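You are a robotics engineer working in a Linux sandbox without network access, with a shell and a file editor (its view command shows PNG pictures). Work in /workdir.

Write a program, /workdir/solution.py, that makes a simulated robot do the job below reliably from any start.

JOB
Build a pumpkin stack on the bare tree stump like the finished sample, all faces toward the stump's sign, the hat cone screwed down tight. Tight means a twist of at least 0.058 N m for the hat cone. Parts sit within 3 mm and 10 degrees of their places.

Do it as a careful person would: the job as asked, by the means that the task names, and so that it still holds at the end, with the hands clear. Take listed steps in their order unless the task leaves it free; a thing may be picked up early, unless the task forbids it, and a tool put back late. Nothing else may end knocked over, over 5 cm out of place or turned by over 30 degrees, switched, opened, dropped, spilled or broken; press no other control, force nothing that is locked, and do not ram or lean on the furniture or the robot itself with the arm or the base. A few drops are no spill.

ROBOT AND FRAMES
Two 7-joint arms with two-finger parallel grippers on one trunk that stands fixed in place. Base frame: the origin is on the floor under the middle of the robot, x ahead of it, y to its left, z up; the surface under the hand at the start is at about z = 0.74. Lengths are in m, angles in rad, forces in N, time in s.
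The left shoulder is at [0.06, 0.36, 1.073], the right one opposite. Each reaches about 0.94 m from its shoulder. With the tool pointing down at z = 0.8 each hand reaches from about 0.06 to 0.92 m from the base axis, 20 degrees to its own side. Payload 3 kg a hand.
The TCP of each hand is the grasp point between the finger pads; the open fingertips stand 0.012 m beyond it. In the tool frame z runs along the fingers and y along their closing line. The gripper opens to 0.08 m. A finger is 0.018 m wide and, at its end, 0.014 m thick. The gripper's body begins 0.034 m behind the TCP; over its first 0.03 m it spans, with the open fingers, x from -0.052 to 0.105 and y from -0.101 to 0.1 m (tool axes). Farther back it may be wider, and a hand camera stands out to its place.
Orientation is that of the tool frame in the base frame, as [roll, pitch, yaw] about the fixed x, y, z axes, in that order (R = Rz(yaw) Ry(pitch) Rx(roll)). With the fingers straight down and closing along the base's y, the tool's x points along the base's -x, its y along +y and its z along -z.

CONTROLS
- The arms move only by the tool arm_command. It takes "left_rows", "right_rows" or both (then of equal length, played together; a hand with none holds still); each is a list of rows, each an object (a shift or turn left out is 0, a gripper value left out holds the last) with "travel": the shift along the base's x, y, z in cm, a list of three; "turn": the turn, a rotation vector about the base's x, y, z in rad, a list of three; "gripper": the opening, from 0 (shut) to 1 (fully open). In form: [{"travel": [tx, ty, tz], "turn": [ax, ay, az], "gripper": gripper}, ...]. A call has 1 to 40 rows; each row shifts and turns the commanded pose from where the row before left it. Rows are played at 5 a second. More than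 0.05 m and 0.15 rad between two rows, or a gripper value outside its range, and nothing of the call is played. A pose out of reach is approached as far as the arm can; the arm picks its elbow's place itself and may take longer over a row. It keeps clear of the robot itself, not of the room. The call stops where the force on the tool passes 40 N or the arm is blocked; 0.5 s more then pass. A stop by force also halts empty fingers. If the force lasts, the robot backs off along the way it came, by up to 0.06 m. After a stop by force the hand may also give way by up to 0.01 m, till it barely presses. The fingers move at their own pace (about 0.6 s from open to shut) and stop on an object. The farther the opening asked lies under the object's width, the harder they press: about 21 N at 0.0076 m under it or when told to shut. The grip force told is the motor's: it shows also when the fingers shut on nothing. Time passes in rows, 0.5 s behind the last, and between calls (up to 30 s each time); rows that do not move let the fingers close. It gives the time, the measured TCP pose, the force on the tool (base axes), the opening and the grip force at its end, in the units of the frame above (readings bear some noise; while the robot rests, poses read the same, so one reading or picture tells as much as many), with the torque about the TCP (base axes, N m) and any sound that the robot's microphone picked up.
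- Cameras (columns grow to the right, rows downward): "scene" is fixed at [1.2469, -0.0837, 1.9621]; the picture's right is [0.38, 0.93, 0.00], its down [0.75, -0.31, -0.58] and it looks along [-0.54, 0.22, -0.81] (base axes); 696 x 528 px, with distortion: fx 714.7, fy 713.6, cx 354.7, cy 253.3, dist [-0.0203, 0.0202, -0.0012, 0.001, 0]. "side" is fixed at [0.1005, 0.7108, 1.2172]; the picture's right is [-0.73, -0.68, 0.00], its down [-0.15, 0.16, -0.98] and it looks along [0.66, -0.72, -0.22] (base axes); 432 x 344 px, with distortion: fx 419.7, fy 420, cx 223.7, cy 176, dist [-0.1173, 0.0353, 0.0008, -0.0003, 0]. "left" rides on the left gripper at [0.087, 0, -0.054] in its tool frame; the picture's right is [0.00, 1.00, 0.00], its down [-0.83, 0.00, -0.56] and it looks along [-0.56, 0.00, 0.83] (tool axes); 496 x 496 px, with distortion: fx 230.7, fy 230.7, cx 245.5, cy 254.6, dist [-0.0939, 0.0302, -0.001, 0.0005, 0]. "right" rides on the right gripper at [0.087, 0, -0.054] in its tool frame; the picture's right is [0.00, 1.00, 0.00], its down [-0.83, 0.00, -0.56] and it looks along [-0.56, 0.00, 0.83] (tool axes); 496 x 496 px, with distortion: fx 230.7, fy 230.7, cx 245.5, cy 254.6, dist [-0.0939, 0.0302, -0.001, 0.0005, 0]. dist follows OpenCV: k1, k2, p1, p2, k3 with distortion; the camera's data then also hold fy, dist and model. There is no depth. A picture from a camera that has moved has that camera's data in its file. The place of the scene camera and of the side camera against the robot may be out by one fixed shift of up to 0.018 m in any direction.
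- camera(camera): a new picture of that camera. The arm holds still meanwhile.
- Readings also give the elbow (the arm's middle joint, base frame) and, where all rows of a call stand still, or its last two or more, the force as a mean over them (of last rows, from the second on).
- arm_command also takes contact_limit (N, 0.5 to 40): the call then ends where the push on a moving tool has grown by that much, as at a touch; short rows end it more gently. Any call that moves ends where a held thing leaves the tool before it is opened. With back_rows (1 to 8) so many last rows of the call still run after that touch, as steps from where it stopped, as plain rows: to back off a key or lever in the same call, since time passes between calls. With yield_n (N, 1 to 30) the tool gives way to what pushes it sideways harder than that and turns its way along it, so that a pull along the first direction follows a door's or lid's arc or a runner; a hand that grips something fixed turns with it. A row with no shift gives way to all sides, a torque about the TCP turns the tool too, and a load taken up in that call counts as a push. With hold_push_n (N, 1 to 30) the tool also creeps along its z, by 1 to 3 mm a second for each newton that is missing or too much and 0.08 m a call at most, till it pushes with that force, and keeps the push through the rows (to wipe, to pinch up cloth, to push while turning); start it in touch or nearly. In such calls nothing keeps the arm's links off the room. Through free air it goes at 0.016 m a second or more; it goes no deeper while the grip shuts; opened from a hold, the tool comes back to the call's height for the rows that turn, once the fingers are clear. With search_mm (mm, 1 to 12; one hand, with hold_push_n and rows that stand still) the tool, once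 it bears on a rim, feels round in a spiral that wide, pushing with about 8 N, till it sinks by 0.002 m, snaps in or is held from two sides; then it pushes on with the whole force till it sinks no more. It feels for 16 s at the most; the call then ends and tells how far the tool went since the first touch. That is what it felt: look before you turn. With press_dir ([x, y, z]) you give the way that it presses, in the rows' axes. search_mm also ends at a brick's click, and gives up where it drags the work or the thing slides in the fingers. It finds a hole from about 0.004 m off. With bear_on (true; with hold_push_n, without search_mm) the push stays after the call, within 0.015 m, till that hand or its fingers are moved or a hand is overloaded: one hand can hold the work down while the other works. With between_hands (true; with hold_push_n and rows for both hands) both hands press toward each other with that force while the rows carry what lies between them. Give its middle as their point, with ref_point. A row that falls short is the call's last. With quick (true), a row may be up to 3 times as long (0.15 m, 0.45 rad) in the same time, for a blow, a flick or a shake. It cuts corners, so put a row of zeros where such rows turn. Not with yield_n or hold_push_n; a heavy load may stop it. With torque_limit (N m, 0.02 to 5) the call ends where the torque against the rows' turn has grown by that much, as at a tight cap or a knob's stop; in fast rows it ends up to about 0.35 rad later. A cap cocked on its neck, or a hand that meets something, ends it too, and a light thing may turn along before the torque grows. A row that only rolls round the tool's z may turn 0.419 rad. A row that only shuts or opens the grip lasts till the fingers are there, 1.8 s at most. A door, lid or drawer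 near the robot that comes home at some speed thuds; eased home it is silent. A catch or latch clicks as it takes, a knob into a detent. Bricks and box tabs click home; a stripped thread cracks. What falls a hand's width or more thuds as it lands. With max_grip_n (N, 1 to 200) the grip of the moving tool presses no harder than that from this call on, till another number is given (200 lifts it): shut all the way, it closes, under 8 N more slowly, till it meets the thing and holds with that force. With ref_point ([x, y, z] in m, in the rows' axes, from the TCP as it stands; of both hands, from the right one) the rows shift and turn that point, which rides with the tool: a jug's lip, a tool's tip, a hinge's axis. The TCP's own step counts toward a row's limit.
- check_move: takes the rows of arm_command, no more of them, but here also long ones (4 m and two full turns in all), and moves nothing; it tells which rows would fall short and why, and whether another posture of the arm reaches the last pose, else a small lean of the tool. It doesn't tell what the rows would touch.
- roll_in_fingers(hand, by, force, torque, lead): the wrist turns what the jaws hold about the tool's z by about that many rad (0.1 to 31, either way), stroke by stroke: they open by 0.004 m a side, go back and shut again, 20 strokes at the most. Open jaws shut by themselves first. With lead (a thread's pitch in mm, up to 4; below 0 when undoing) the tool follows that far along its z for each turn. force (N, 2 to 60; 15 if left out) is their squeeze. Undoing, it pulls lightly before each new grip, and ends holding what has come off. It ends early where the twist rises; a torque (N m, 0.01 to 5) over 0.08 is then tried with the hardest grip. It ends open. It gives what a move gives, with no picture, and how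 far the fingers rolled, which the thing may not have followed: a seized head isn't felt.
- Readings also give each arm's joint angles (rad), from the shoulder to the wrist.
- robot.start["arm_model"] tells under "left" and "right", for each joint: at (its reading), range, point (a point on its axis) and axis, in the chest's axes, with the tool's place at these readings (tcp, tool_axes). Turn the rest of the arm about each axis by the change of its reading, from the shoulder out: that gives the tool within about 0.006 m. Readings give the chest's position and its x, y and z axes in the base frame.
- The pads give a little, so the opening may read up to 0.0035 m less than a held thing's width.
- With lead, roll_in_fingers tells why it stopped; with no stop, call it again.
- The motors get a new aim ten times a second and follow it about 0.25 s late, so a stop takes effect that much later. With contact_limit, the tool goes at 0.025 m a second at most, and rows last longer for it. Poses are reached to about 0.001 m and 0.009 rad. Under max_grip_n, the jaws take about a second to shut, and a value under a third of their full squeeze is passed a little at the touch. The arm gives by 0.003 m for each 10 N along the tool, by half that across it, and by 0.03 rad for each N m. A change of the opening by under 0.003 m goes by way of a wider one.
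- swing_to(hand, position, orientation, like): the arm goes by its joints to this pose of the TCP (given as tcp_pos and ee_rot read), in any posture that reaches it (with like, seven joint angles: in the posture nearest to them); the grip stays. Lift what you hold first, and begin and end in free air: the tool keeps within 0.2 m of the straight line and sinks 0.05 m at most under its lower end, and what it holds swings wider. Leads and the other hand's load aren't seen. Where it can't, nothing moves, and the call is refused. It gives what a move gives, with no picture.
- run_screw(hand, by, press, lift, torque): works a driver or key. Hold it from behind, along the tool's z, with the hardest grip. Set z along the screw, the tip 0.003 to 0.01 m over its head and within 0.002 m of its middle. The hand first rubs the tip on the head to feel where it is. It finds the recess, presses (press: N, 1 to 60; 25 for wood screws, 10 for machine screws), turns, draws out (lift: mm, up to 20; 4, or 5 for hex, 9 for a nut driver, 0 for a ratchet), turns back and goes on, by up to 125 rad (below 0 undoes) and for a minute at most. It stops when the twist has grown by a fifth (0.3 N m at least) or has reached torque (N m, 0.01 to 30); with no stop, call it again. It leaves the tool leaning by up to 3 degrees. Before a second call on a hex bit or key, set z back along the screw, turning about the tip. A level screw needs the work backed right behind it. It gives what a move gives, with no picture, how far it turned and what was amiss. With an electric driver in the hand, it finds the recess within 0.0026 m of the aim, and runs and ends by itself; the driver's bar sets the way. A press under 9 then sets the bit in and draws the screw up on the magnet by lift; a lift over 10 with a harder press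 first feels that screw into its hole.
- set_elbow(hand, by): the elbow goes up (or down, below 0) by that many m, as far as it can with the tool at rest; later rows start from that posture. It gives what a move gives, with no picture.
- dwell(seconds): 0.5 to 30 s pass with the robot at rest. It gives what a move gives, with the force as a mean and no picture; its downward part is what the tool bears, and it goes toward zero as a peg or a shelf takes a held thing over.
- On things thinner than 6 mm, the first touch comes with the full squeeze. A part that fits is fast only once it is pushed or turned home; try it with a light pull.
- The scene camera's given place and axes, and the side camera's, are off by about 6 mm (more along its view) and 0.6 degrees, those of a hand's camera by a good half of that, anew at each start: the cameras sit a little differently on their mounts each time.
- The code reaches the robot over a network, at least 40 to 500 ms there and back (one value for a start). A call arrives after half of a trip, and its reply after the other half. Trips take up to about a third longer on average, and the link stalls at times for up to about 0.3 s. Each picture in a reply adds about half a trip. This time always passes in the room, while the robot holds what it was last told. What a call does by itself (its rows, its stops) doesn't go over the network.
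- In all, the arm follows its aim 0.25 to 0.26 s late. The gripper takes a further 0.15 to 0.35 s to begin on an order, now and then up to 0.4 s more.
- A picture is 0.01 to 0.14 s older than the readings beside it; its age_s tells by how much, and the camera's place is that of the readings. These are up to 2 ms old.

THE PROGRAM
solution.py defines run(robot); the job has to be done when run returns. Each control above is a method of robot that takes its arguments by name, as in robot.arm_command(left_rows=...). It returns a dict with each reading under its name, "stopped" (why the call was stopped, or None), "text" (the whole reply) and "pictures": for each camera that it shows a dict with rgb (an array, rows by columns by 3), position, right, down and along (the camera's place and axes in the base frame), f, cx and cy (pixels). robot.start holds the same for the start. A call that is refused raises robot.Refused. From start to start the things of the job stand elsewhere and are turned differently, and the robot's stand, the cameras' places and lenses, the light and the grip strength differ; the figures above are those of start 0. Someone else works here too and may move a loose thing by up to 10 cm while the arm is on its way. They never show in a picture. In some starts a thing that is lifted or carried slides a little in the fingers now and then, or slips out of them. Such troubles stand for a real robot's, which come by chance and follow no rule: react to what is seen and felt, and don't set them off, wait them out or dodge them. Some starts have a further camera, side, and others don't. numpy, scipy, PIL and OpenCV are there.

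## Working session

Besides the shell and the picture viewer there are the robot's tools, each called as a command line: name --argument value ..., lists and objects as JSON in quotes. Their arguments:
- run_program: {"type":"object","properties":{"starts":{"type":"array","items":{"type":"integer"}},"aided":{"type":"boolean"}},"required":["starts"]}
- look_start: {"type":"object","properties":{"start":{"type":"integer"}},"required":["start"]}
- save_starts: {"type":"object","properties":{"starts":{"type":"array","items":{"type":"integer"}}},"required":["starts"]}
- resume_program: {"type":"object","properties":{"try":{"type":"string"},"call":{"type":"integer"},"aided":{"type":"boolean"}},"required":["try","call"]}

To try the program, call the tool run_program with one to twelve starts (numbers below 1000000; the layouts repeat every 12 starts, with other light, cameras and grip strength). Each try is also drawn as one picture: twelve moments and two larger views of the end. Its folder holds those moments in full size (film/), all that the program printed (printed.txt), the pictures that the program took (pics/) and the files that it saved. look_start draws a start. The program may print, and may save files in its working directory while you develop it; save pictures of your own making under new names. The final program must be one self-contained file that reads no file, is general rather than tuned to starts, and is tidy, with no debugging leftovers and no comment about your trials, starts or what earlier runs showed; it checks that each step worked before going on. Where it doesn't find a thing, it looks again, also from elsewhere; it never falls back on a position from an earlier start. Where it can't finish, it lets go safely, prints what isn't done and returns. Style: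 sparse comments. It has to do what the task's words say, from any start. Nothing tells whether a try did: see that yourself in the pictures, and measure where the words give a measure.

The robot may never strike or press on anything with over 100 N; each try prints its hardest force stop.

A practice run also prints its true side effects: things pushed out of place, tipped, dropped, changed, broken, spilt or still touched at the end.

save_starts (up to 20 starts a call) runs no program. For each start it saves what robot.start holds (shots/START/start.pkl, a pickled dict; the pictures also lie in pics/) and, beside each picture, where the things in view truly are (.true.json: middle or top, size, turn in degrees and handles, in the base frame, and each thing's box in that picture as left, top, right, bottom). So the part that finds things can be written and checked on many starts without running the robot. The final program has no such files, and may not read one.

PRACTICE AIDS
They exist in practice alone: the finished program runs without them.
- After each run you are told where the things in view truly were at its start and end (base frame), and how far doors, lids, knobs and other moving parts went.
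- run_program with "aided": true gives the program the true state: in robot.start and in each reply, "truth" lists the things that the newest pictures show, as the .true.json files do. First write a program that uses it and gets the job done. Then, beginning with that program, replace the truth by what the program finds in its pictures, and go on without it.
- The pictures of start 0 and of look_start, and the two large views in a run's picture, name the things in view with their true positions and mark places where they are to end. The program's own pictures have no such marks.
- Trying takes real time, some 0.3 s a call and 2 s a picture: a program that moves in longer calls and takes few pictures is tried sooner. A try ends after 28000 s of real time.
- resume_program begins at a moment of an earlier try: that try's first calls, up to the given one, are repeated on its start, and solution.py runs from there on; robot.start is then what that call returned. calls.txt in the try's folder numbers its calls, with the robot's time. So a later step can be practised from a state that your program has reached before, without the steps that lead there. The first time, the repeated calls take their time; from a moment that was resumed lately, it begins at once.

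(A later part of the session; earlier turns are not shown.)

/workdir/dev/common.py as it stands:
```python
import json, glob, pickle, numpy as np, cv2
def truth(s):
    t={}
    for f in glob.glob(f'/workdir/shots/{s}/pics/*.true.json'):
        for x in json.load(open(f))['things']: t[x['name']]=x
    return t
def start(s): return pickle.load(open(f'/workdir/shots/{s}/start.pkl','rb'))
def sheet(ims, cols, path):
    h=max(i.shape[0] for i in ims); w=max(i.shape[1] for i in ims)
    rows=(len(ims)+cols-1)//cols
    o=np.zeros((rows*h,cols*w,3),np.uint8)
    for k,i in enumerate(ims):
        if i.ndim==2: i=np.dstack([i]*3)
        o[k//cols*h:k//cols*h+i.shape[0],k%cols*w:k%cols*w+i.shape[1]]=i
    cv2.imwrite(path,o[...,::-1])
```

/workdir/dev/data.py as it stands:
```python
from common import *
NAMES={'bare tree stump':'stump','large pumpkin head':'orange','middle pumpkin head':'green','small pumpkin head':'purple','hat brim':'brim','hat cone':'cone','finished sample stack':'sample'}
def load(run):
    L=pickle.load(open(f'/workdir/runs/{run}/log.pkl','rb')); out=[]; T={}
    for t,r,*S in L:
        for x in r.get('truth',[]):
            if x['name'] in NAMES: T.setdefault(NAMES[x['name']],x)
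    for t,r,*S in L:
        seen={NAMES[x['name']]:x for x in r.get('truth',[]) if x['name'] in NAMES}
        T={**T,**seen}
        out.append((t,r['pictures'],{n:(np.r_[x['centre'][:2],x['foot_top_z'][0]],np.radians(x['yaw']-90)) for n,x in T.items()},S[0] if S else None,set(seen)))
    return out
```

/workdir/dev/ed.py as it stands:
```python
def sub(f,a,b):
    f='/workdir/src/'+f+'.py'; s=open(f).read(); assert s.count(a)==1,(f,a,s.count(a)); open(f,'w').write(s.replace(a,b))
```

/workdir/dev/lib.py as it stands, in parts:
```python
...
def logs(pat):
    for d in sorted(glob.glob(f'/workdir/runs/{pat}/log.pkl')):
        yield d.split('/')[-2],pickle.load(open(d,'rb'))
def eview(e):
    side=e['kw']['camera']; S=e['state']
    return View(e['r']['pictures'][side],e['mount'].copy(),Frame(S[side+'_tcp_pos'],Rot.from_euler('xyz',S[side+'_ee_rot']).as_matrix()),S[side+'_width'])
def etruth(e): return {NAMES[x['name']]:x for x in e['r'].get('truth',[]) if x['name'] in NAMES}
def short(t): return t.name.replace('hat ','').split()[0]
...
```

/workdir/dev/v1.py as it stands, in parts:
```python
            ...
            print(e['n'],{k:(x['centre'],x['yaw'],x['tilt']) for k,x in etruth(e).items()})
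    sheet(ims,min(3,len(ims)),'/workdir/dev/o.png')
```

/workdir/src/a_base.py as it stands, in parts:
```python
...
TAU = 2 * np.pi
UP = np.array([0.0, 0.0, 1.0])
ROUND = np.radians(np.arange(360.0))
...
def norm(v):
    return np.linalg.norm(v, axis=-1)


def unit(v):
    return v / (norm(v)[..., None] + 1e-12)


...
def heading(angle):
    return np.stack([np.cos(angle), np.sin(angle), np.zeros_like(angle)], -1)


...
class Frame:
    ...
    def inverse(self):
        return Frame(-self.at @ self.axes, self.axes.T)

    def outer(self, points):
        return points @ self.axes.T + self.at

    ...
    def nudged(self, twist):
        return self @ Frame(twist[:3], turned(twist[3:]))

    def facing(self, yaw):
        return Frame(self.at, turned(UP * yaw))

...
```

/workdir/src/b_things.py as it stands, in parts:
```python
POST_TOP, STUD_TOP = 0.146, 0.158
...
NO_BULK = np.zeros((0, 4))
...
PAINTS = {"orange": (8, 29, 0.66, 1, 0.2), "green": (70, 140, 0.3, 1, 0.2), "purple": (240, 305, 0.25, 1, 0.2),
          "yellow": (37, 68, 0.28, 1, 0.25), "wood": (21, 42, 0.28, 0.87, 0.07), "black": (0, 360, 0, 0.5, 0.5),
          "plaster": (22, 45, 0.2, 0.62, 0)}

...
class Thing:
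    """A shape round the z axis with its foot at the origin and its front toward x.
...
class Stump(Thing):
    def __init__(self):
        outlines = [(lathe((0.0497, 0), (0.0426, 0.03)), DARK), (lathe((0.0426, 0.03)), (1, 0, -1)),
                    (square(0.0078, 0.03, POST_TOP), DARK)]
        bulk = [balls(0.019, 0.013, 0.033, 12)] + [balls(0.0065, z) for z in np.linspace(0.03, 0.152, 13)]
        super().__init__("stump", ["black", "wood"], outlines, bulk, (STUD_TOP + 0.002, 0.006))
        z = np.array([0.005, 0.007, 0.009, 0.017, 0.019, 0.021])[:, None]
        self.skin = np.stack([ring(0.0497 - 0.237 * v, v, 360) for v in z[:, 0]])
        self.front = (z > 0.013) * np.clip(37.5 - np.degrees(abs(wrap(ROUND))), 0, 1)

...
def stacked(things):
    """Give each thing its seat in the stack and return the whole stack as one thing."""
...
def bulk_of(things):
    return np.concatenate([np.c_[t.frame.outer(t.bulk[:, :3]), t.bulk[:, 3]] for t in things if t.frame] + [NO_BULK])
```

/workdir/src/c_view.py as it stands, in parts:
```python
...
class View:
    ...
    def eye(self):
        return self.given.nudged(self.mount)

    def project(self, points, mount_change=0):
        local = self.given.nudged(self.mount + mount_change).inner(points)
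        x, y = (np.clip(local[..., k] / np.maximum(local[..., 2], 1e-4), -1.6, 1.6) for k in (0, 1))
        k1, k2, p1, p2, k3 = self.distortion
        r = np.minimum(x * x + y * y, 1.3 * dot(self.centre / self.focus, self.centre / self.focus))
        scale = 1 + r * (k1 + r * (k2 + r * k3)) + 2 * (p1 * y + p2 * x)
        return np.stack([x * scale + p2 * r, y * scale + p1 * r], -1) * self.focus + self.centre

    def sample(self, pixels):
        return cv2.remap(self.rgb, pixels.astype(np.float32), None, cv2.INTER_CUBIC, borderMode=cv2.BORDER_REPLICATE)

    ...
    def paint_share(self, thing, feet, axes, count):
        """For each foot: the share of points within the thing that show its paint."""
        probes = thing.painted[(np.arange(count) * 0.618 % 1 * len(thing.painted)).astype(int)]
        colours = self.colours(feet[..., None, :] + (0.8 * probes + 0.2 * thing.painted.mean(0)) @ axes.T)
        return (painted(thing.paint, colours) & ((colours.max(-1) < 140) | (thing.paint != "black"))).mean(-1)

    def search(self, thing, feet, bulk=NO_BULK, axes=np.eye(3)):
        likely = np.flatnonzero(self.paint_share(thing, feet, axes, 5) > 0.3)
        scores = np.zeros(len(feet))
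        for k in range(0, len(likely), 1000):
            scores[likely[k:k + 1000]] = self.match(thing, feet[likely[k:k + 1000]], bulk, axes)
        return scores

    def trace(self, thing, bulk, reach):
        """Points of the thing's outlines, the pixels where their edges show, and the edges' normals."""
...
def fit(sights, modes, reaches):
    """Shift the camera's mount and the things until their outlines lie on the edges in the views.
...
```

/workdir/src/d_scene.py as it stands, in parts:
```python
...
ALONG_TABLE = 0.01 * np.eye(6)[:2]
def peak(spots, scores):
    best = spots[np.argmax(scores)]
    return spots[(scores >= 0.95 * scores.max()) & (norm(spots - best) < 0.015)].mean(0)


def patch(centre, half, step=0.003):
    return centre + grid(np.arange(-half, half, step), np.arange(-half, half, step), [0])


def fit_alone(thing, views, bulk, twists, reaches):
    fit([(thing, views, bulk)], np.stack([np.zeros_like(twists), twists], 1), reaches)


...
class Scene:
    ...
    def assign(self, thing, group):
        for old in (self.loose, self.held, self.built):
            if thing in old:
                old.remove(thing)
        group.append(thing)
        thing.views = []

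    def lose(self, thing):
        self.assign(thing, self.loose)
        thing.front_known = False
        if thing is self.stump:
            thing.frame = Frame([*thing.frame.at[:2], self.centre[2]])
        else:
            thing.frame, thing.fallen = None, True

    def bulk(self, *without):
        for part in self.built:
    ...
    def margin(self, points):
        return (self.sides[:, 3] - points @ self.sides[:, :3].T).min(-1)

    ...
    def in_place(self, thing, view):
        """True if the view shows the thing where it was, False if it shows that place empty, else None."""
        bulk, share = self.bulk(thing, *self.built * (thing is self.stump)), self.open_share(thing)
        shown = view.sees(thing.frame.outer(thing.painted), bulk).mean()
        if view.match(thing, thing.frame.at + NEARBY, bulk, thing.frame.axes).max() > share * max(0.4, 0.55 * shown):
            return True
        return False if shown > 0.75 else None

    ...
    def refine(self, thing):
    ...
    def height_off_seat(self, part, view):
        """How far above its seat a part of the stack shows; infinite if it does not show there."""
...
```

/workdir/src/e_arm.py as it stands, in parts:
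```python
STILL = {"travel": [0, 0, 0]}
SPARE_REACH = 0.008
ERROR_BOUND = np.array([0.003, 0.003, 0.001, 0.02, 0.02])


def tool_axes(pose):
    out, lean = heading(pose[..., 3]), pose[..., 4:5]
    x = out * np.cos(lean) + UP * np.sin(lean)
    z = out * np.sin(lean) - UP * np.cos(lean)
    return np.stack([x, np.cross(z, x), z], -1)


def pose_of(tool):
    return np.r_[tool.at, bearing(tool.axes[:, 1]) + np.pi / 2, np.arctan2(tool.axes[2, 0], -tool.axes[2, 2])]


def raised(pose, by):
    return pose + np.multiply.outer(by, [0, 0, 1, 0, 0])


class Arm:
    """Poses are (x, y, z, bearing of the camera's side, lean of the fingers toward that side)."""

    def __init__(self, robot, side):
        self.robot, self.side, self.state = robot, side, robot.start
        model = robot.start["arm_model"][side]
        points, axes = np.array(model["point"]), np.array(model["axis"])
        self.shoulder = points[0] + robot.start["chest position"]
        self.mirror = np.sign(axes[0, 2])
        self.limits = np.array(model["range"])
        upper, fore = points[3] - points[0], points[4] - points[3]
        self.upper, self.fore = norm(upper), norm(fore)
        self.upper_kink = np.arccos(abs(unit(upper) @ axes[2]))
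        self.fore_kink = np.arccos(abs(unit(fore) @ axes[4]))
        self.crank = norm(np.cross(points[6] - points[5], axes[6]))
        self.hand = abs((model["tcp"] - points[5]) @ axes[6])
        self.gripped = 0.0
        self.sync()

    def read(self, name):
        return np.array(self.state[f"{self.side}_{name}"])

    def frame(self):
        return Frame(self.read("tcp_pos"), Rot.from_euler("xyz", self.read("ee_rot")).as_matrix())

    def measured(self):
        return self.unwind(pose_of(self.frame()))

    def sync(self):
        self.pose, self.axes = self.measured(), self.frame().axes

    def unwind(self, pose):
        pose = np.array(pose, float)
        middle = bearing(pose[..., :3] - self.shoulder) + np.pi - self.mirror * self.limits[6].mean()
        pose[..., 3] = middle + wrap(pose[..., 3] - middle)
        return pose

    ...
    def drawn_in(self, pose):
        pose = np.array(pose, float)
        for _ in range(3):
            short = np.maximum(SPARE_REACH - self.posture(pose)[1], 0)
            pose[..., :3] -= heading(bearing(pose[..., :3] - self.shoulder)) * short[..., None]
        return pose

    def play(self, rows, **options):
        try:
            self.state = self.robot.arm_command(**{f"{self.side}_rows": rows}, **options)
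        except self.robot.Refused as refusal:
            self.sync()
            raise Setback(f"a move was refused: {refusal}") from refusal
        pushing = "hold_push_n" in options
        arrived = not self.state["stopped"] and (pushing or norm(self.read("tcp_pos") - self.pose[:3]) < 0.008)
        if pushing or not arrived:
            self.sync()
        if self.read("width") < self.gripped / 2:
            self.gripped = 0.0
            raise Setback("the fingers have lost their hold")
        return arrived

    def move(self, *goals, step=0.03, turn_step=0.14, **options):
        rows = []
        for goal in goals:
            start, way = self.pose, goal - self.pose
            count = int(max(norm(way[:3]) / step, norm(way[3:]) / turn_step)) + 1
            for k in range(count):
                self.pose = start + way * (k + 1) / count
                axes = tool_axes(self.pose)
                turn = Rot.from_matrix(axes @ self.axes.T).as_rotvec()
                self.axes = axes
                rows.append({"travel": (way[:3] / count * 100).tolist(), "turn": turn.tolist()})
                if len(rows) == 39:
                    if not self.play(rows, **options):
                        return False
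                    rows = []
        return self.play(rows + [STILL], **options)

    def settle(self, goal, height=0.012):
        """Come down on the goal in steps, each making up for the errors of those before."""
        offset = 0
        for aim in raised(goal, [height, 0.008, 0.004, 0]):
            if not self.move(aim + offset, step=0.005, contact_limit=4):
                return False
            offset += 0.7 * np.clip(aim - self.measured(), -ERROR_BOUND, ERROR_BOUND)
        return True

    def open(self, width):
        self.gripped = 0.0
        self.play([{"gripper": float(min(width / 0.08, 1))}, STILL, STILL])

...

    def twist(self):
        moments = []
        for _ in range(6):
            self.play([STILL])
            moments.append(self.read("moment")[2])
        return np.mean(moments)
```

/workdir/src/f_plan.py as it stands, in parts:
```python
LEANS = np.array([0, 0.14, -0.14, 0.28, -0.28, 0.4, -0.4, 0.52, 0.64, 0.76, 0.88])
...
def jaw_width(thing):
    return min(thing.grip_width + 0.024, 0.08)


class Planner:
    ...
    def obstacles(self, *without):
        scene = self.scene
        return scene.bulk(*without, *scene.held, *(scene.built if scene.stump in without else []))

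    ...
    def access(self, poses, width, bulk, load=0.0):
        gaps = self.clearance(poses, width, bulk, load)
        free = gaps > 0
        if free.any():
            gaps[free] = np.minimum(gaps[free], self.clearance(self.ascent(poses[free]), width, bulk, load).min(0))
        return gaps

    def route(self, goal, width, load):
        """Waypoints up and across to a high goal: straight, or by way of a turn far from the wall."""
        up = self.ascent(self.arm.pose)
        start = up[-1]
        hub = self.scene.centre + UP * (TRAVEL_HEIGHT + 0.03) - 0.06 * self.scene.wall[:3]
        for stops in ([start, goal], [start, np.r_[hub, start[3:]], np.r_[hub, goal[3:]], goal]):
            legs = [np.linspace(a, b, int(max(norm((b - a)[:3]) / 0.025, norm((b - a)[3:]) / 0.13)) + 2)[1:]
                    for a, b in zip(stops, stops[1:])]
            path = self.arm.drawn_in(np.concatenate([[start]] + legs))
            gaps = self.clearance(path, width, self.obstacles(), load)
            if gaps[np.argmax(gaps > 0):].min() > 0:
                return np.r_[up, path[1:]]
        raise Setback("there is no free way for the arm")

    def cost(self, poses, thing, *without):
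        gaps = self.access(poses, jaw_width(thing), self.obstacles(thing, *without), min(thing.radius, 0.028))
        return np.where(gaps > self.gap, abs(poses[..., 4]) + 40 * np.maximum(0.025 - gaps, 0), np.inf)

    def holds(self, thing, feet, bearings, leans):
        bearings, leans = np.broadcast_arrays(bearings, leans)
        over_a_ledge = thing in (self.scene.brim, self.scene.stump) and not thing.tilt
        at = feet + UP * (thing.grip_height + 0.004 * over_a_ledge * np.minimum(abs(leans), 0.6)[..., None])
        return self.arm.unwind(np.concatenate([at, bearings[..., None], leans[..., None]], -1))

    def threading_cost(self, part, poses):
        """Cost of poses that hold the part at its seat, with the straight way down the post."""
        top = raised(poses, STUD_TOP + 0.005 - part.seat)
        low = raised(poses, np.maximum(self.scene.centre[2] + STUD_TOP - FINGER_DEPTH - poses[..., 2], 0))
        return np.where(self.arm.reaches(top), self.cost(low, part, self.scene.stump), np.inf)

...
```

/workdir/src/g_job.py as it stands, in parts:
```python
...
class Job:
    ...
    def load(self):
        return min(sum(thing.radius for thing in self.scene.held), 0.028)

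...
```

```bash
cd /workdir/dev && cat > v4.py <<'E'
from lib import *
import sys
run=sys.argv[1]; ns=[int(a) for a in sys.argv[2:]]
for name,L in logs(run):
    ims=[]; cams=[e for e in L if 'frames' in e]
    for e,nx in zip(cams,cams[1:]+cams[-1:]):
        if e['n'] in ns:
            v=eview(e); im=e['r']['pictures'][e['kw']['camera']]['rgb'].copy()
            sc=Scene()
            for t in sc.loose:
                f=nx['frames'].get(short(t))
                if f:
                    for sh,_ in t.outlines[:len(t.paints)]:
                        h=cv2.convexHull(v.project(Frame(*f).outer(sh)).astype(np.float32))
                        cv2.polylines(im,[(h*8).astype(np.int32)],True,(0,255,255),1,cv2.LINE_AA,3)
            cv2.putText(im,str(e['n']),(5,20),0,0.7,(255,0,0),2)
            ims.append(im)
            print(e['n'],{k:(x['centre'],x['yaw'],x['tilt']) for k,x in etruth(e).items() if k in('stump','cone')})
    sheet(ims,min(3,len(ims)),'/workdir/dev/o.png')
E
python v4.py 012_start32 619 622 625 641 644 671; cd ..; for s in 29 31 34; do python - <<E
import pickle
L=pickle.load(open('runs/012_start$s/log.pkl','rb'));last={}
for e in L:
    for x in e['r'].get('truth',[]):
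        n=x['name']
        if 'stump' in n and n in last and abs(x['centre'][0]-last[n][0])+abs(x['centre'][1]-last[n][1])>.015: print($s,e['n'],e.get('held'),e.get('built'),last[n],x['centre'])
        last[n]=x['centre']
E
done
```

```text
619 {'stump': ([0.864, 0.255, 0.959], -62.0, 0), 'cone': ([0.864, 0.255, 1.052], -3.0, 0)}
622 {'stump': ([0.864, 0.255, 0.959], -62.0, 0), 'cone': ([0.864, 0.255, 1.052], -3.0, 0)}
625 {'stump': ([0.864, 0.255, 0.959], -62.0, 0), 'cone': ([0.864, 0.255, 1.052], -3.0, 0)}
641 {'stump': ([0.864, 0.255, 0.959], -62.0, 0), 'cone': ([0.864, 0.255, 1.052], -3.0, 0)}
644 {'stump': ([0.864, 0.255, 0.959], -62.0, 0), 'cone': ([0.864, 0.255, 1.052], -3.0, 0)}
671 {'stump': ([0.865, 0.255, 0.959], -62.0, 0), 'cone': ([0.865, 0.255, 1.052], -4.0, 0)}
29 15 None None [0.541, -0.318, 0.959] [0.6, -0.339, 0.959]
31 11 None None [0.646, 0.158, 0.959] [0.683, 0.109, 0.959]
34 15 None None [0.529, -0.333, 0.959] [0.504, -0.422, 0.959]
```

View /workdir/dev/o.png

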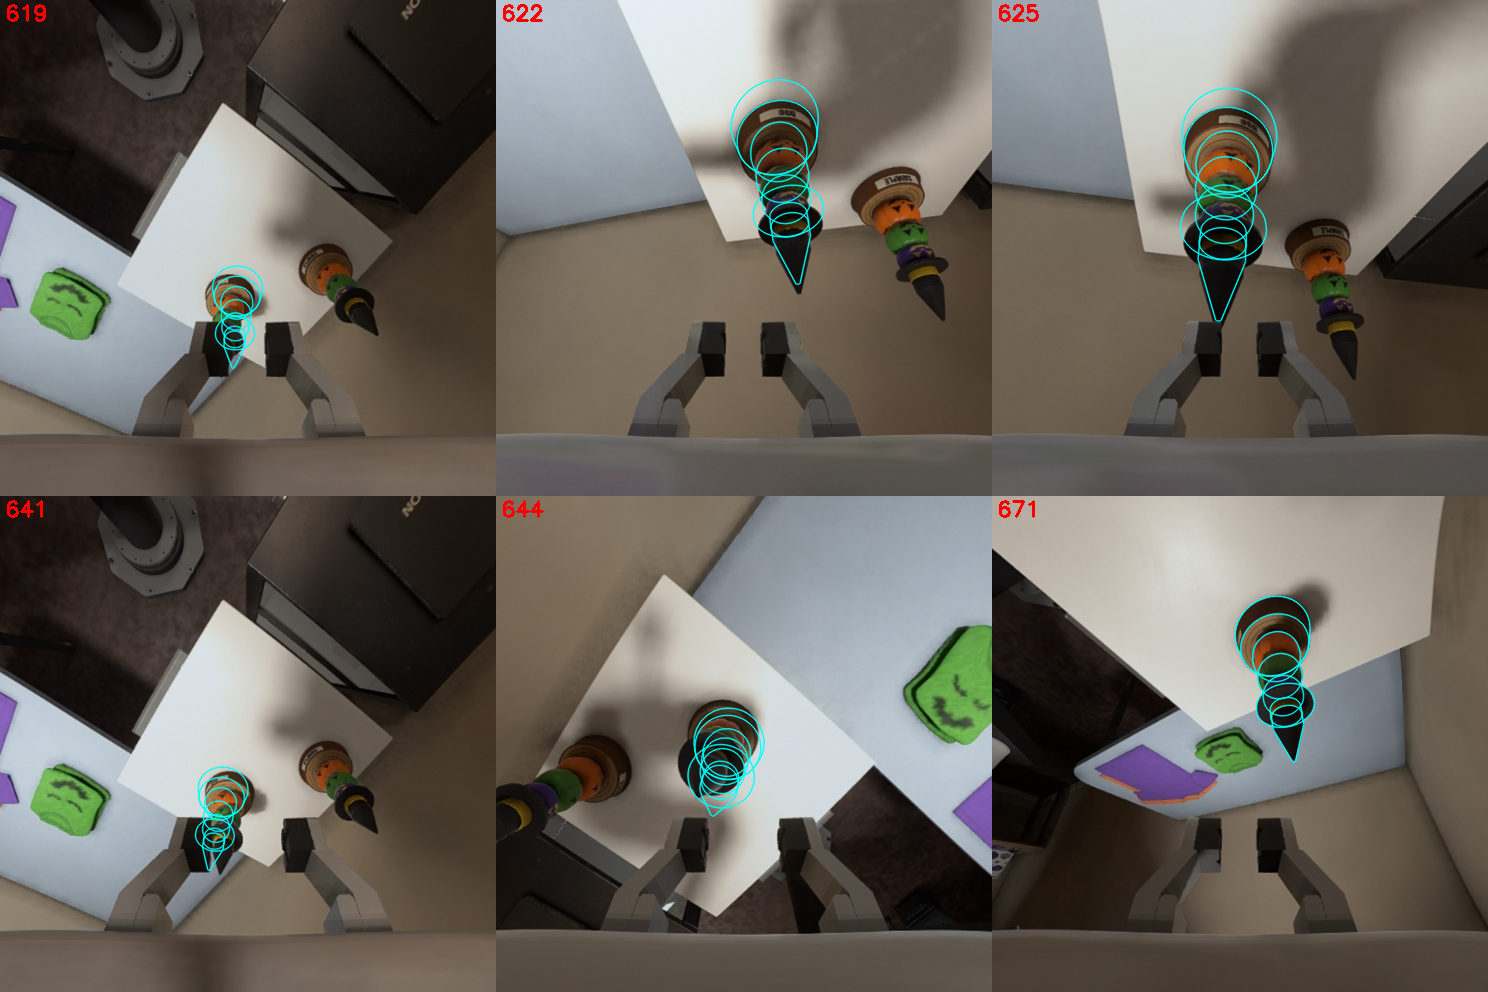

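```bash
cd /workdir/dev && cat > t10.py <<'E'
from lib import *
import sys
rng=np.random.default_rng(0)
R={}
for name,L in logs('012_*'):
    cams=[e for e in L if 'frames' in e and e['frames']['sample']]
    for e in cams[::2]:
        T=etruth(e)
        if 'stump' not in T or 'stump' in e['held'] or e['n']>800: continue
        sc=Scene(); v=eview(e)
        for t in list(sc.loose)+[sc.sample]:
            f=e['frames'][short(t)]; t.frame=f and Frame(*f)
            if short(t) in e['held']: sc.assign(t,sc.held); t.frame=v.tool@Frame(*e['hold'])
            if short(t) in e['built']: sc.assign(t,sc.built)
        true=Frame([*T['stump']['centre'][:2],e['level']]).facing(np.radians(T['stump']['yaw']-90))
        sc.stump.frame=true
        if not sc.in_place(sc.stump,v): continue
        bulk=sc.bulk(sc.stump,*sc.built)
        toward=unit((v.eye.at-true.at)*[1,1,0])
        for k,off in enumerate([0.018*toward,0.012*heading(rng.uniform(0,TAU))]):
            for mode in ('old','big','big2'):
                sc.stump.frame=Frame(true.at+off,true.axes)
                if mode!='old':
                    w=stacked([sc.stump]+sc.built); w.frame=sc.stump.frame
                    px=v.focus[0]/norm(v.eye.at-true.at)
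                    fit_alone(w,[v],bulk,ALONG_TABLE,(20,12,7) if mode=='big' else (20,20,14,10,7))
                    sc.stump.frame=w.frame
                fit_alone(sc.stump,[v],sc.bulk(sc.stump),ALONG_TABLE,(7,4,2))
                R.setdefault((mode,k),[]).append((norm(sc.stump.frame.at-true.at)*1e3,name,e['n'],len(sc.built)))
for k,r in R.items():
    a=np.array([x[0] for x in r]); print(k,len(a),np.percentile(a,[50,90,99]).round(1),(a>3).sum(),[(round(x[0]),x[1][-2:],x[2],x[3]) for x in r if x[0]>3][:10])
E
time python t10.py
```

```text
('old', 0) 215 [10.7 19.2 25.7] 149 [(18, '24', 10, 0), (14, '24', 14, 0), (17, '24', 18, 0), (10, '24', 24, 0), (12, '24', 39, 0), (20, '24', 69, 1), (11, '24', 85, 1), (20, '24', 93, 2), (11, '24', 104, 2), (24, '24', 117, 3)]
('big', 0) 215 [ 0.9 13.8 25. ] 35 [(20, '24', 69, 1), (11, '24', 85, 1), (11, '24', 182, 4), (12, '25', 74, 1), (18, '25', 82, 2), (15, '25', 112, 3), (26, '25', 151, 4), (16, '26', 55, 1), (13, '26', 71, 1), (12, '26', 124, 3)]
('big2', 0) 215 [ 0.8  2.2 24.9] 19 [(20, '24', 69, 1), (14, '25', 112, 3), (24, '25', 151, 4), (16, '26', 55, 1), (18, '26', 130, 4), (27, '28', 126, 3), (13, '28', 144, 4), (7, '29', 103, 3), (17, '29', 125, 4), (14, '30', 72, 2)]
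('old', 1) 215 [ 1.2 13.3 19.6] 75 [(12, '24', 85, 1), (10, '24', 104, 2), (11, '24', 150, 3), (11, '24', 182, 4), (13, '25', 47, 0), (12, '25', 74, 1), (15, '25', 93, 2), (9, '25', 112, 3), (16, '25', 136, 4), (15, '25', 151, 4)]
('big', 1) 215 [0.8 1.7 3.2] 5 [(7, '29', 103, 3), (14, '30', 72, 2), (3, '34', 30, 0), (3, '34', 34, 0), (3, '35', 18, 0)]
('big2', 1) 215 [0.8 1.6 3. ] 3 [(3, '34', 30, 0), (3, '34', 34, 0), (3, '35', 18, 0)]
real	0m18.597s
user	0m18.207s
sys	0m0.443s
```

```bash
cd /workdir/dev && python - <<'E'
s=open('t10.py').read()
a=s.index("            for mode in"); b=s.index("                fit_alone(sc.stump,[v],sc.bulk(sc.stump)")
s=s[:a]+'''            for mode in ('lay','lay+bark'):
                sc.stump.frame=Frame(true.at+off,true.axes)
                spots=patch(sc.stump.frame.at,0.03)
                scores=sum(v.search(t,spots+UP*t.seat,bulk) for t in [sc.stump]+[b for b in sc.built if b is not sc.cone]+[bark]*(mode!='lay'))
                sc.stump.frame=Frame(peak(spots,scores),true.axes)
'''+s[b:]
s=s.replace("R={}","R={}\nPAINTS['any']=(0,360,0,1,0.25)\nbark=Thing('bark',['any'],Stump().outlines[:1],[NO_BULK])")
open('t11.py','w').write(s)
E
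time python t11.py
```

```text
('lay', 0) 215 [ 0.8  1.7 14.7] 6 [(36, '29', 18, 0), (3, '34', 30, 0), (3, '34', 34, 0), (17, '34', 62, 1), (3, '35', 18, 0), (50, '35', 133, 3)]
('lay+bark', 0) 215 [0.8 1.6 3.1] 4 [(3, '34', 30, 0), (3, '34', 34, 0), (3, '35', 18, 0), (4, '35', 22, 0)]
('lay', 1) 215 [0.8 1.7 3.2] 5 [(13, '26', 108, 3), (3, '34', 30, 0), (3, '34', 34, 0), (17, '34', 62, 1), (3, '35', 18, 0)]
('lay+bark', 1) 215 [0.8 1.6 3.1] 4 [(3, '34', 30, 0), (3, '34', 34, 0), (3, '35', 18, 0), (5, '35', 22, 0)]
real	0m19.979s
user	0m17.711s
sys	0m0.621s
```

```bash
cd /workdir/dev && cat >> lib.py <<'E'
class FakeRobot:
    def __init__(s,side,state=None):
        s.start=dict(start(0))
        if state: s.start.update({k:v for k,v in state.items() if k.startswith(side)})
def escene(e):
    sc=Scene(); v=eview(e)
    for t in list(sc.loose)+[sc.sample]:
        f=e['frames'][short(t)]; t.frame=f and Frame(*f); t.front_known=True
        if short(t) in e['held']: sc.assign(t,sc.held); t.frame=v.tool@Frame(*e['hold'])
        if short(t) in e['built']: sc.assign(t,sc.built)
    sc.sides,sc.wall,sc.centre=e['sides'],e['wall'],e['centre'].copy()
    sp=patch(sc.centre,0.3); sc.spots=sp[sc.margin(sp)>0]
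    side=e['kw']['camera']; arm=Arm(FakeRobot(side,e['state']),side)
    return sc,v,Planner(arm,sc)
E
cat > t12.py <<'E'
from lib import *
for run,n,k in (('012_start33',108,3),('012_start25',132,4),('012_start24',18,0)):
  for name,L in logs(run):
    e=[e for e in L if 'frames' in e and e['n']>n][0]
    sc,v,P=escene(e); part=sc.parts[k]; st=sc.stump.frame
    print(name,e['n'],st.at,np.degrees(st.yaw),part.frame.at,np.degrees(part.frame.yaw),sc.sample.frame.at,sc.wall)
    for lean in LEANS[:5]:
        poses=P.holds(part,part.frame.at,ROUND[::10],lean)
        print(f'{lean:5.2f} pick  ',''.join('#' if np.isfinite(c) else '.' for c in P.cost(poses,part)),end=' ')
        poses=P.holds(part,st.at+UP*part.seat,ROUND[::10],lean)
        print('thread',''.join('#' if np.isfinite(c) else '.' for c in P.threading_cost(part,poses)),end=' ')
        print('gap',' '.join(f'{c*1e3:.0f}' if c>-.9 else 'x' for c in P.access(poses[::3],jaw_width(part),P.obstacles(part,sc.stump),0.028)))
E
python t12.py
```

```text
012_start33 112 [0.74837691 0.25707767 0.88098592] -131.46289287667506 [0.88089553 0.31921237 0.88098592] -35.443871274647826 [0.76495399 0.44666686 0.88098592] [0.7193398  0.69465837 0.         0.95779038]
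 0.00 pick   .................................... thread ############################......## gap 75 86 79 72 91 77 75 86 106 110 x x
 0.14 pick   .................................... thread #############################.....## gap 76 92 88 81 99 82 73 78 107 110 x x
-0.14 pick   .................................... thread ############################......## gap 73 78 69 61 82 71 76 92 106 110 x x
 0.28 pick   .................................... thread #############################.....## gap 76 97 97 92 107 86 71 71 104 106 x x
-0.28 pick   .................................... thread ###########################.......## gap 71 71 61 52 76 67 76 97 106 x x x
012_start25 136 [0.73854617 0.26701693 0.88042114] -132.98721981914025 [0.88409568 0.29740696 0.88042114] 0.0 [0.79949134 0.41064242 0.88042114] [0.69465837 0.7193398  0.         0.94088765]
 0.00 pick   .................................... thread ############################......## gap 49 72 41 50 65 44 49 90 94 91 x x
 0.14 pick   .................................... thread #############################.....## gap 52 76 51 58 72 45 45 80 88 85 x x
-0.14 pick   .................................... thread ############################......## gap 45 67 34 44 56 44 52 97 99 98 x x
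 0.28 pick   .................................... thread #############################.....## gap 57 84 65 69 77 46 39 71 81 79 x x
-0.28 pick   .................................... thread ############################......## gap 39 58 27 39 46 44 57 96 99 99 x x
012_start24 20 [0.74419977 0.21383815 0.8796018 ] 0.0 [0.904665   0.21840063 0.8796018 ] 0.0 [0.79985864 0.41287791 0.8796018 ] [0.69465837 0.7193398  0.         0.94348334]
 0.00 pick   .................................... thread ############################......## gap 47 38 39 55 35 33 47 38 39 55 x x
 0.14 pick   .................................... thread ############################......## gap 48 41 35 56 35 33 46 35 44 54 x x
-0.14 pick   .................................... thread ############################.....### gap 46 35 44 54 35 33 48 36 32 x x 29
 0.28 pick   .................................... thread #############################.....## gap 49 44 30 55 36 34 45 31 48 53 x x
-0.28 pick   .................................... thread ###########################......### gap 45 31 48 53 35 33 49 22 17 x x 18
```

```bash
cd /workdir/dev && cat ed.py && python - <<'E'
from ed import *
# arm: believed pose follows the measured one
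sub('e_arm','''ERROR_BOUND = np.array([0.003, 0.003, 0.001, 0.02, 0.02])
''','')
sub('e_arm','''        self.gripped = 0.0
        self.sync()

    def read''','''        self.gripped, self.aim = 0.0, self.frame()
        self.sync()

    def read''')
sub('e_arm','''    def measured(self):
        return self.unwind(pose_of(self.frame()))

    def sync(self):
        self.pose, self.axes = self.measured(), self.frame().axes
''','''    def sync(self, share=1.0):
        """Take over a share of the measured error, which the next move then makes up for."""
        error = self.aim.inverse() @ self.frame()
        self.aim = self.aim.nudged(share * np.r_[error.at, Rot.from_matrix(error.axes).as_rotvec()])
        self.pose = self.unwind(pose_of(self.aim))
''')
sub('e_arm','''        arrived = not self.state["stopped"] and (pushing or norm(self.read("tcp_pos") - self.pose[:3]) < 0.008)
        if pushing or not arrived:
            self.sync()
''','''        arrived = not self.state["stopped"] and (pushing or norm(self.read("tcp_pos") - self.aim.at) < 0.008)
        self.sync(0.7 if arrived and not pushing else 1)
''')
sub('e_arm','''        rows = []
        for goal in goals:
            start, way = self.pose, goal - self.pose
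            count = int(max(norm(way[:3]) / step, norm(way[3:]) / turn_step)) + 1
            for k in range(count):
                self.pose = start + way * (k + 1) / count
                axes = tool_axes(self.pose)
                turn = Rot.from_matrix(axes @ self.axes.T).as_rotvec()
                self.axes = axes
                rows.append({"travel": (way[:3] / count * 100).tolist(), "turn": turn.tolist()})
                if len(rows) == 39:
                    if not self.play(rows, **options):
                        return False
                    rows = []
        return self.play(rows + [STILL], **options)

    def settle(self, goal, height=0.012):
        """Come down on the goal in steps, each making up for the errors of those before."""
        offset = 0
        for aim in raised(goal, [height, 0.008, 0.004, 0]):
            if not self.move(aim + offset, step=0.005, contact_limit=4):
                return False
            offset += 0.7 * np.clip(aim - self.measured(), -ERROR_BOUND, ERROR_BOUND)
        return True
''','''        rows = []
        for pose in path_through([self.pose, *goals], step, turn_step):
            last, self.aim = self.aim, Frame(pose[:3], tool_axes(pose))
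            turn = Rot.from_matrix(self.aim.axes @ last.axes.T).as_rotvec()
            rows.append({"travel": (100 * (self.aim.at - last.at)).tolist(), "turn": turn.tolist()})
            if len(rows) == 39:
                if not self.play(rows, **options):
                    return False
                rows = []
        return self.play(rows + [STILL], **options)

    def settle(self, goal, height=0.012):
        """Come down on the goal in steps, each making up for the errors of those before."""
        return all(self.move(pose, step=0.005, contact_limit=4) for pose in raised(goal, [height, 0.008, 0.004, 0]))
''')
sub('e_arm','''    def move(self, *goals, step=0.03, turn_step=0.14, **options):''','''    def move(self, *goals, step=0.03, turn_step=0.135, **options):''')
sub('e_arm','''class Arm:''','''def path_through(poses, step, turn_step):
    return np.concatenate([np.linspace(a, b, int(max(norm((b - a)[:3]) / step, norm((b - a)[3:]) / turn_step)) + 2)[1:]
                           for a, b in zip(poses, poses[1:])])


class Arm:''')
s=open('/workdir/src/e_arm.py').read(); i=s.index('\n    def twist(self)'); open('/workdir/src/e_arm.py','w').write(s[:i]+'\n\n')
sub('f_plan','''            legs = [np.linspace(a, b, int(max(norm((b - a)[:3]) / 0.025, norm((b - a)[3:]) / 0.13)) + 2)[1:]
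                    for a, b in zip(stops, stops[1:])]
            path = self.arm.drawn_in(np.concatenate([[start]] + legs))
''','''            path = self.arm.drawn_in([start, *path_through(stops, 0.025, 0.13)])
''')
# stump
sub('b_things','''"black": (0, 360, 0, 0.5, 0.5),
          "plaster"''','''"black": (0, 360, 0, 0.5, 0.5),
          "bark": (0, 360, 0, 1, 0.25), "plaster"''')
sub('b_things','''        super().__init__("stump", ["black", "wood"], outlines, bulk, (STUD_TOP + 0.002, 0.006))
''','''        super().__init__("stump", ["bark", "wood"], outlines, bulk, (STUD_TOP + 0.002, 0.006))
        self.bark = Thing("bark", ["bark"], outlines, bulk)
''')
sub('d_scene','''            thing.front_known = False
        twists =''','''            thing.front_known = False
        if thing is self.stump:
            spots, others = patch(thing.frame.at, 0.03), self.bulk(thing, *self.built)
            layers = [thing.bark, thing] + self.built[:4]
            scores = sum(thing.views[-1].search(layer, spots + UP * layer.seat, others) for layer in layers)
            thing.frame = Frame(peak(spots, scores), thing.frame.axes)
        twists =''')
E
grep -n "height_off_seat" -A9 ../src/d_scene.py
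```

```text
def sub(f,a,b):
    f='/workdir/src/'+f+'.py'; s=open(f).read(); assert s.count(a)==1,(f,a,s.count(a)); open(f,'w').write(s.replace(a,b))
226:    def height_off_seat(self, part, view):
227-        """How far above its seat a part of the stack shows; infinite if it does not show there."""
228-        bulk = self.bulk(*self.built)
229-        seat = part.frame
230-        if view.paint_share(part, seat.at, seat.axes, 60) < 0.45:
231-            return np.inf
232-        fit_alone(part, [view], bulk, np.diag([0.0005, 0.0005, 0.005, 0, 0, 0])[:3], (8, 4, 2))
233-        return part.frame.at[2] - seat.at[2]
234-
235-    def faces_sign(self, part, view):
```

```bash
cd /workdir/dev && python - <<'E'
from ed import *
sub('d_scene','[thing.bark, thing] + self.built[:4]','[thing.bark, thing] + self.built')
sub('d_scene','''        """How far above its seat a part of the stack shows; infinite if it does not show there."""
        bulk = self.bulk(*self.built)
        seat = part.frame
        if view.paint_share(part, seat.at, seat.axes, 60) < 0.45:
            return np.inf
        fit_alone(part, [view], bulk, np.diag([0.0005, 0.0005, 0.005, 0, 0, 0])[:3], (8, 4, 2))
        return part.frame.at[2] - seat.at[2]
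''','''        """How far the stack's top part shows above the rest; infinite if it does not show there."""
        bulk, rest = self.bulk(self.stump, *self.built), stacked([self.stump] + self.built[:-1])
        if view.paint_share(part, part.frame.at, part.frame.axes, 60) < 0.45:
            return np.inf
        rest.frame, modes = self.stump.frame, np.zeros((6, 3, 6))
        modes[:3, 1:, :3] = 0.002 * np.eye(3)[:, None]
        modes[3:, 2, :3] = np.diag([0.0002, 0.0002, 0.005])
        fit([(rest, [view], np.r_[bulk, bulk_of([part])]), (part, [view], bulk)], modes, (8, 4, 2))
        return part.frame.at[2] - rest.frame.at[2] - part.seat
''')
E
cat > t13.py <<'E'
from lib import *
import re,sys
R={}
for name,L in logs(sys.argv[1]):
    notes=open(f'/workdir/runs/{name}/notes.txt').read()
    for n,k,old in re.findall(r'\[(\d+) \d+s\] +seat (\w+) (\S+)',notes):
        e=L[int(n)-1]; T=etruth(e); sc,v,P=escene(e); part=sc.built[-1]
        sc.stump.views=[v]; sc.refine(sc.stump)
        h=sc.height_off_seat(part,v)
        true=T[k]['centre'][2]-0.88-part.seat-part.height/2
        R.setdefault(k,[]).append((name[-2:],n,round(true*1e3),float(old),round(h*1e3,1)))
for k,r in R.items():
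    a=np.array([x[2:] for x in r]); print(k,'old',(a[:,1]-a[:,0]).round(1)); print('   new',(a[:,2]-a[:,0]).round(1))
E
python t13.py '012_*'
```

```text
orange old [-0.8 -0.5 -0.4 -0.6 -0.3 -0.7 -0.8  0.1 -0.8 -1.3  0.8 -0.5]
   new [-0.1 -0.7  0.3 -0.1 -0.1  0.  -0.2  0.6 -0.1  0.2  1.5  0.1]
green old [-1.1 -0.6 -1.2 -0.4 -0.4 -1.6 -0.4  0.6 -0.8 -0.6 -0.2  1.6]
   new [-0.9 -0.8 -0.6 -0.2 -0.9 -1.3 -0.6 -0.2 -0.6  0.2 -0.8  1.3]
purple old [-0.4 -0.4 -0.5  0.   0.  -1.1 -0.6  0.3 -0.4 -0.9  1.8  0.5]
   new [-0.1 -0.5 -0.7 -0.4 -0.5 -1.7 -0.2 -0.2 -0.5 -0.7  0.4 -0.5]
brim old [-0.1 -0.  -0.3  0.3  0.3  0.1 -0.1  0.5 -0.2 -0.7  1.5  0.5]
   new [ 0.6 -0.6 -0.1  0.9 -0.9 -0.4 -0.1 -0.1  0.1 -0.6 -0.2 -0.3]
cone old [ -1.5  -0.4  -1.5  -0.2  -0.9  -0.2  -0.3  -0.3  -0.4  -0.   -1.4  -0.8  -0.2   0.4  -1.4  -1.2   0.4   7.4   3.7 -13.7   0.1   0.3   0.5  -0.2   0.3   0.3   0.4   0.5   0.3   0.3  -1.6   0.3  -4.3
  -4.3  -0.5  -4.4  -0.7]
   new [-1.2  0.6 -1.1  0.1 -0.1  0.9  0.1  0.6 -0.2  0.4 -1.7 -0.2 -0.2  0.8 -2.3 -1.4  0.1  0.3 14.5 14.1  0.6  0.7  1.   0.7  0.8  0.8  0.7  0.8  0.7  0.7 -1.2  0.6 -5.  -5.  -0.2 -4.7 -0.3]
```

```bash
cd /workdir/dev && cat > v5.py <<'E'
from lib import *
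import sys
ims=[]
for a in sys.argv[1:]:
    run,n=a.split(':')
    for name,L in logs(run):
        e=L[int(n)-1]; sc,v,P=escene(e); part=sc.built[-1]
        sc.stump.views=[v]; sc.refine(sc.stump); h=sc.height_off_seat(part,v)
        im=e['r']['pictures'][e['kw']['camera']]['rgb']
        c=v.project(part.frame.at).astype(int); x0,y0=np.clip(c-80,0,336)
        im=cv2.resize(im[y0:y0+160,x0:x0+160],None,fx=3,fy=3,interpolation=cv2.INTER_CUBIC)
        im=(255*(im/255)**0.6).astype(np.uint8)
        pts,pix,nor=v.trace(part,NO_BULK,2)
        for p in pix: cv2.circle(im,tuple(((p-[x0,y0]+.5)*3).astype(int)),1,(0,255,255),-1)
        d=v.eye.at-part.frame.at
        cv2.putText(im,f'{a[-6:]} {h*1e3:.1f} rise {np.degrees(np.arcsin(unit(d)[2])):.0f}',(5,20),0,0.7,(255,0,0),2); ims.append(im)
sheet(ims,3,'/workdir/dev/o.png')
E
python v5.py 012_start34:164 012_start34:706 012_start35:184 012_start31:152 012_start27:159 012_start27:617
```

```text
(no output)
```

View /workdir/dev/o.png

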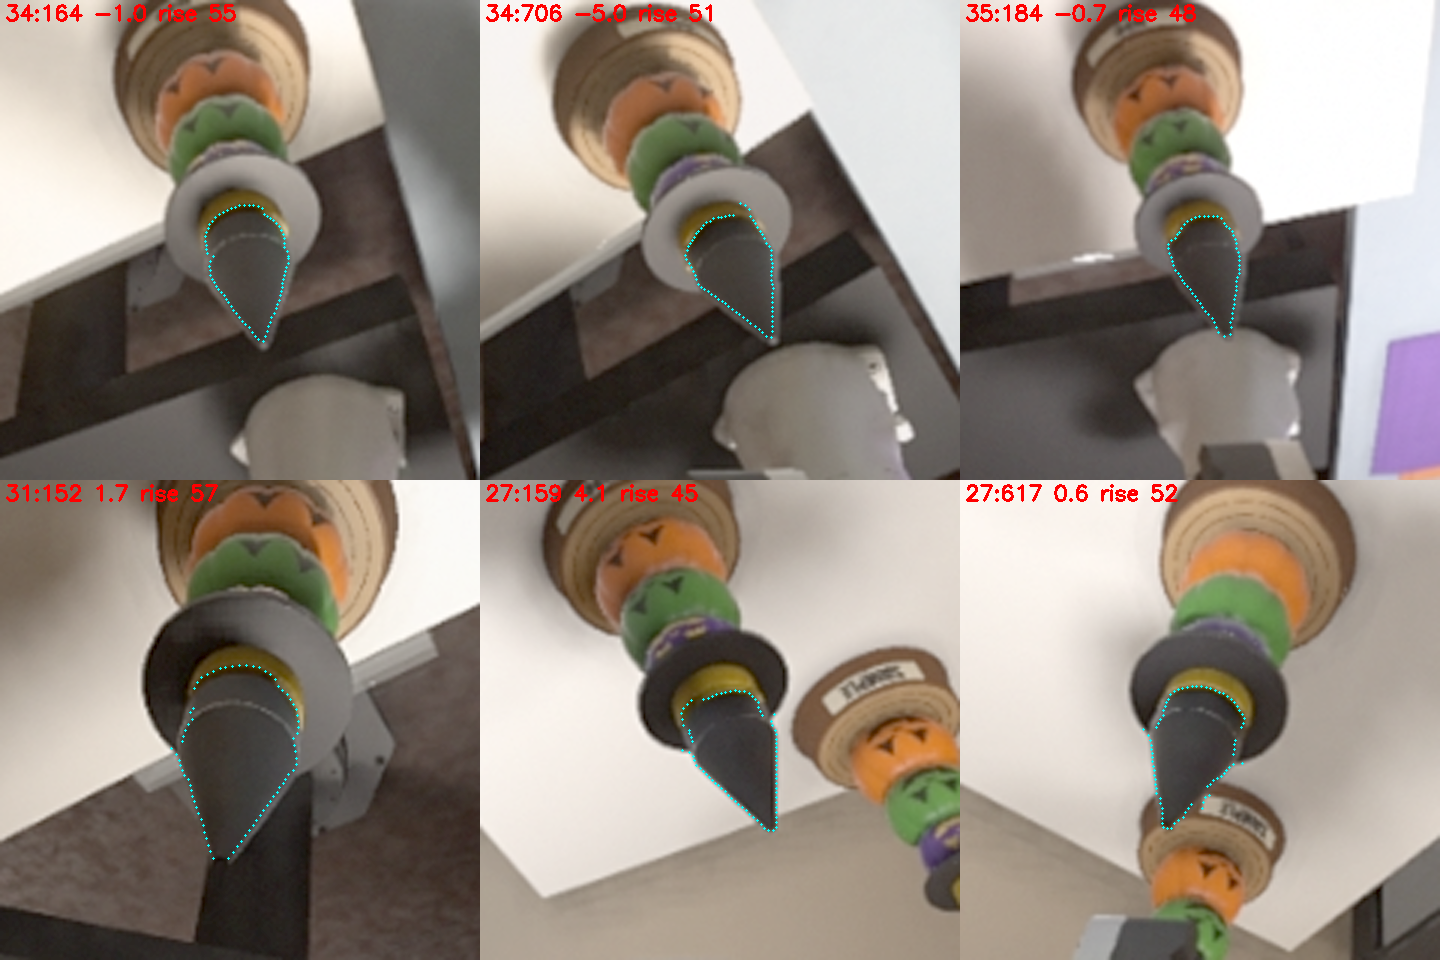

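```bash
cd /workdir/dev && for z in 0.002 0.012; do sed "s/        h=sc.height_off_seat/        sc.cone.plain=lambda p:p[:,2]<$z\n        h=sc.height_off_seat/" t13.py > t13b.py; python t13b.py '012_*' | tail -1; done
```

```text
   new [-1.1  1.6 -1.2  0.3 -0.1  1.2 -0.1  0.6 -1.2  0.5 -3.7  0.7 -0.5  1.2 -5.2 -0.9 -4.5 -0.2 14.7 14.5  0.5  0.9  1.2  0.8  0.9  1.   1.   1.1  0.9  0.8 -1.3  1.1 -5.2 -1.4 -0.1 -4.2  0.2]
   new [-1.1  1.6 -1.2  0.3 -0.1  1.2 -0.1  0.6 -1.5  0.5 -3.8  0.7 -0.5  1.2 -5.2 -0.9 -4.5 -0.2 14.6 14.4  0.5  0.9  1.2  0.8  0.9  1.   1.   1.1  0.9  0.8 -1.2  1.1 -5.2 -1.4 -0.1 -4.2  0.2]
```

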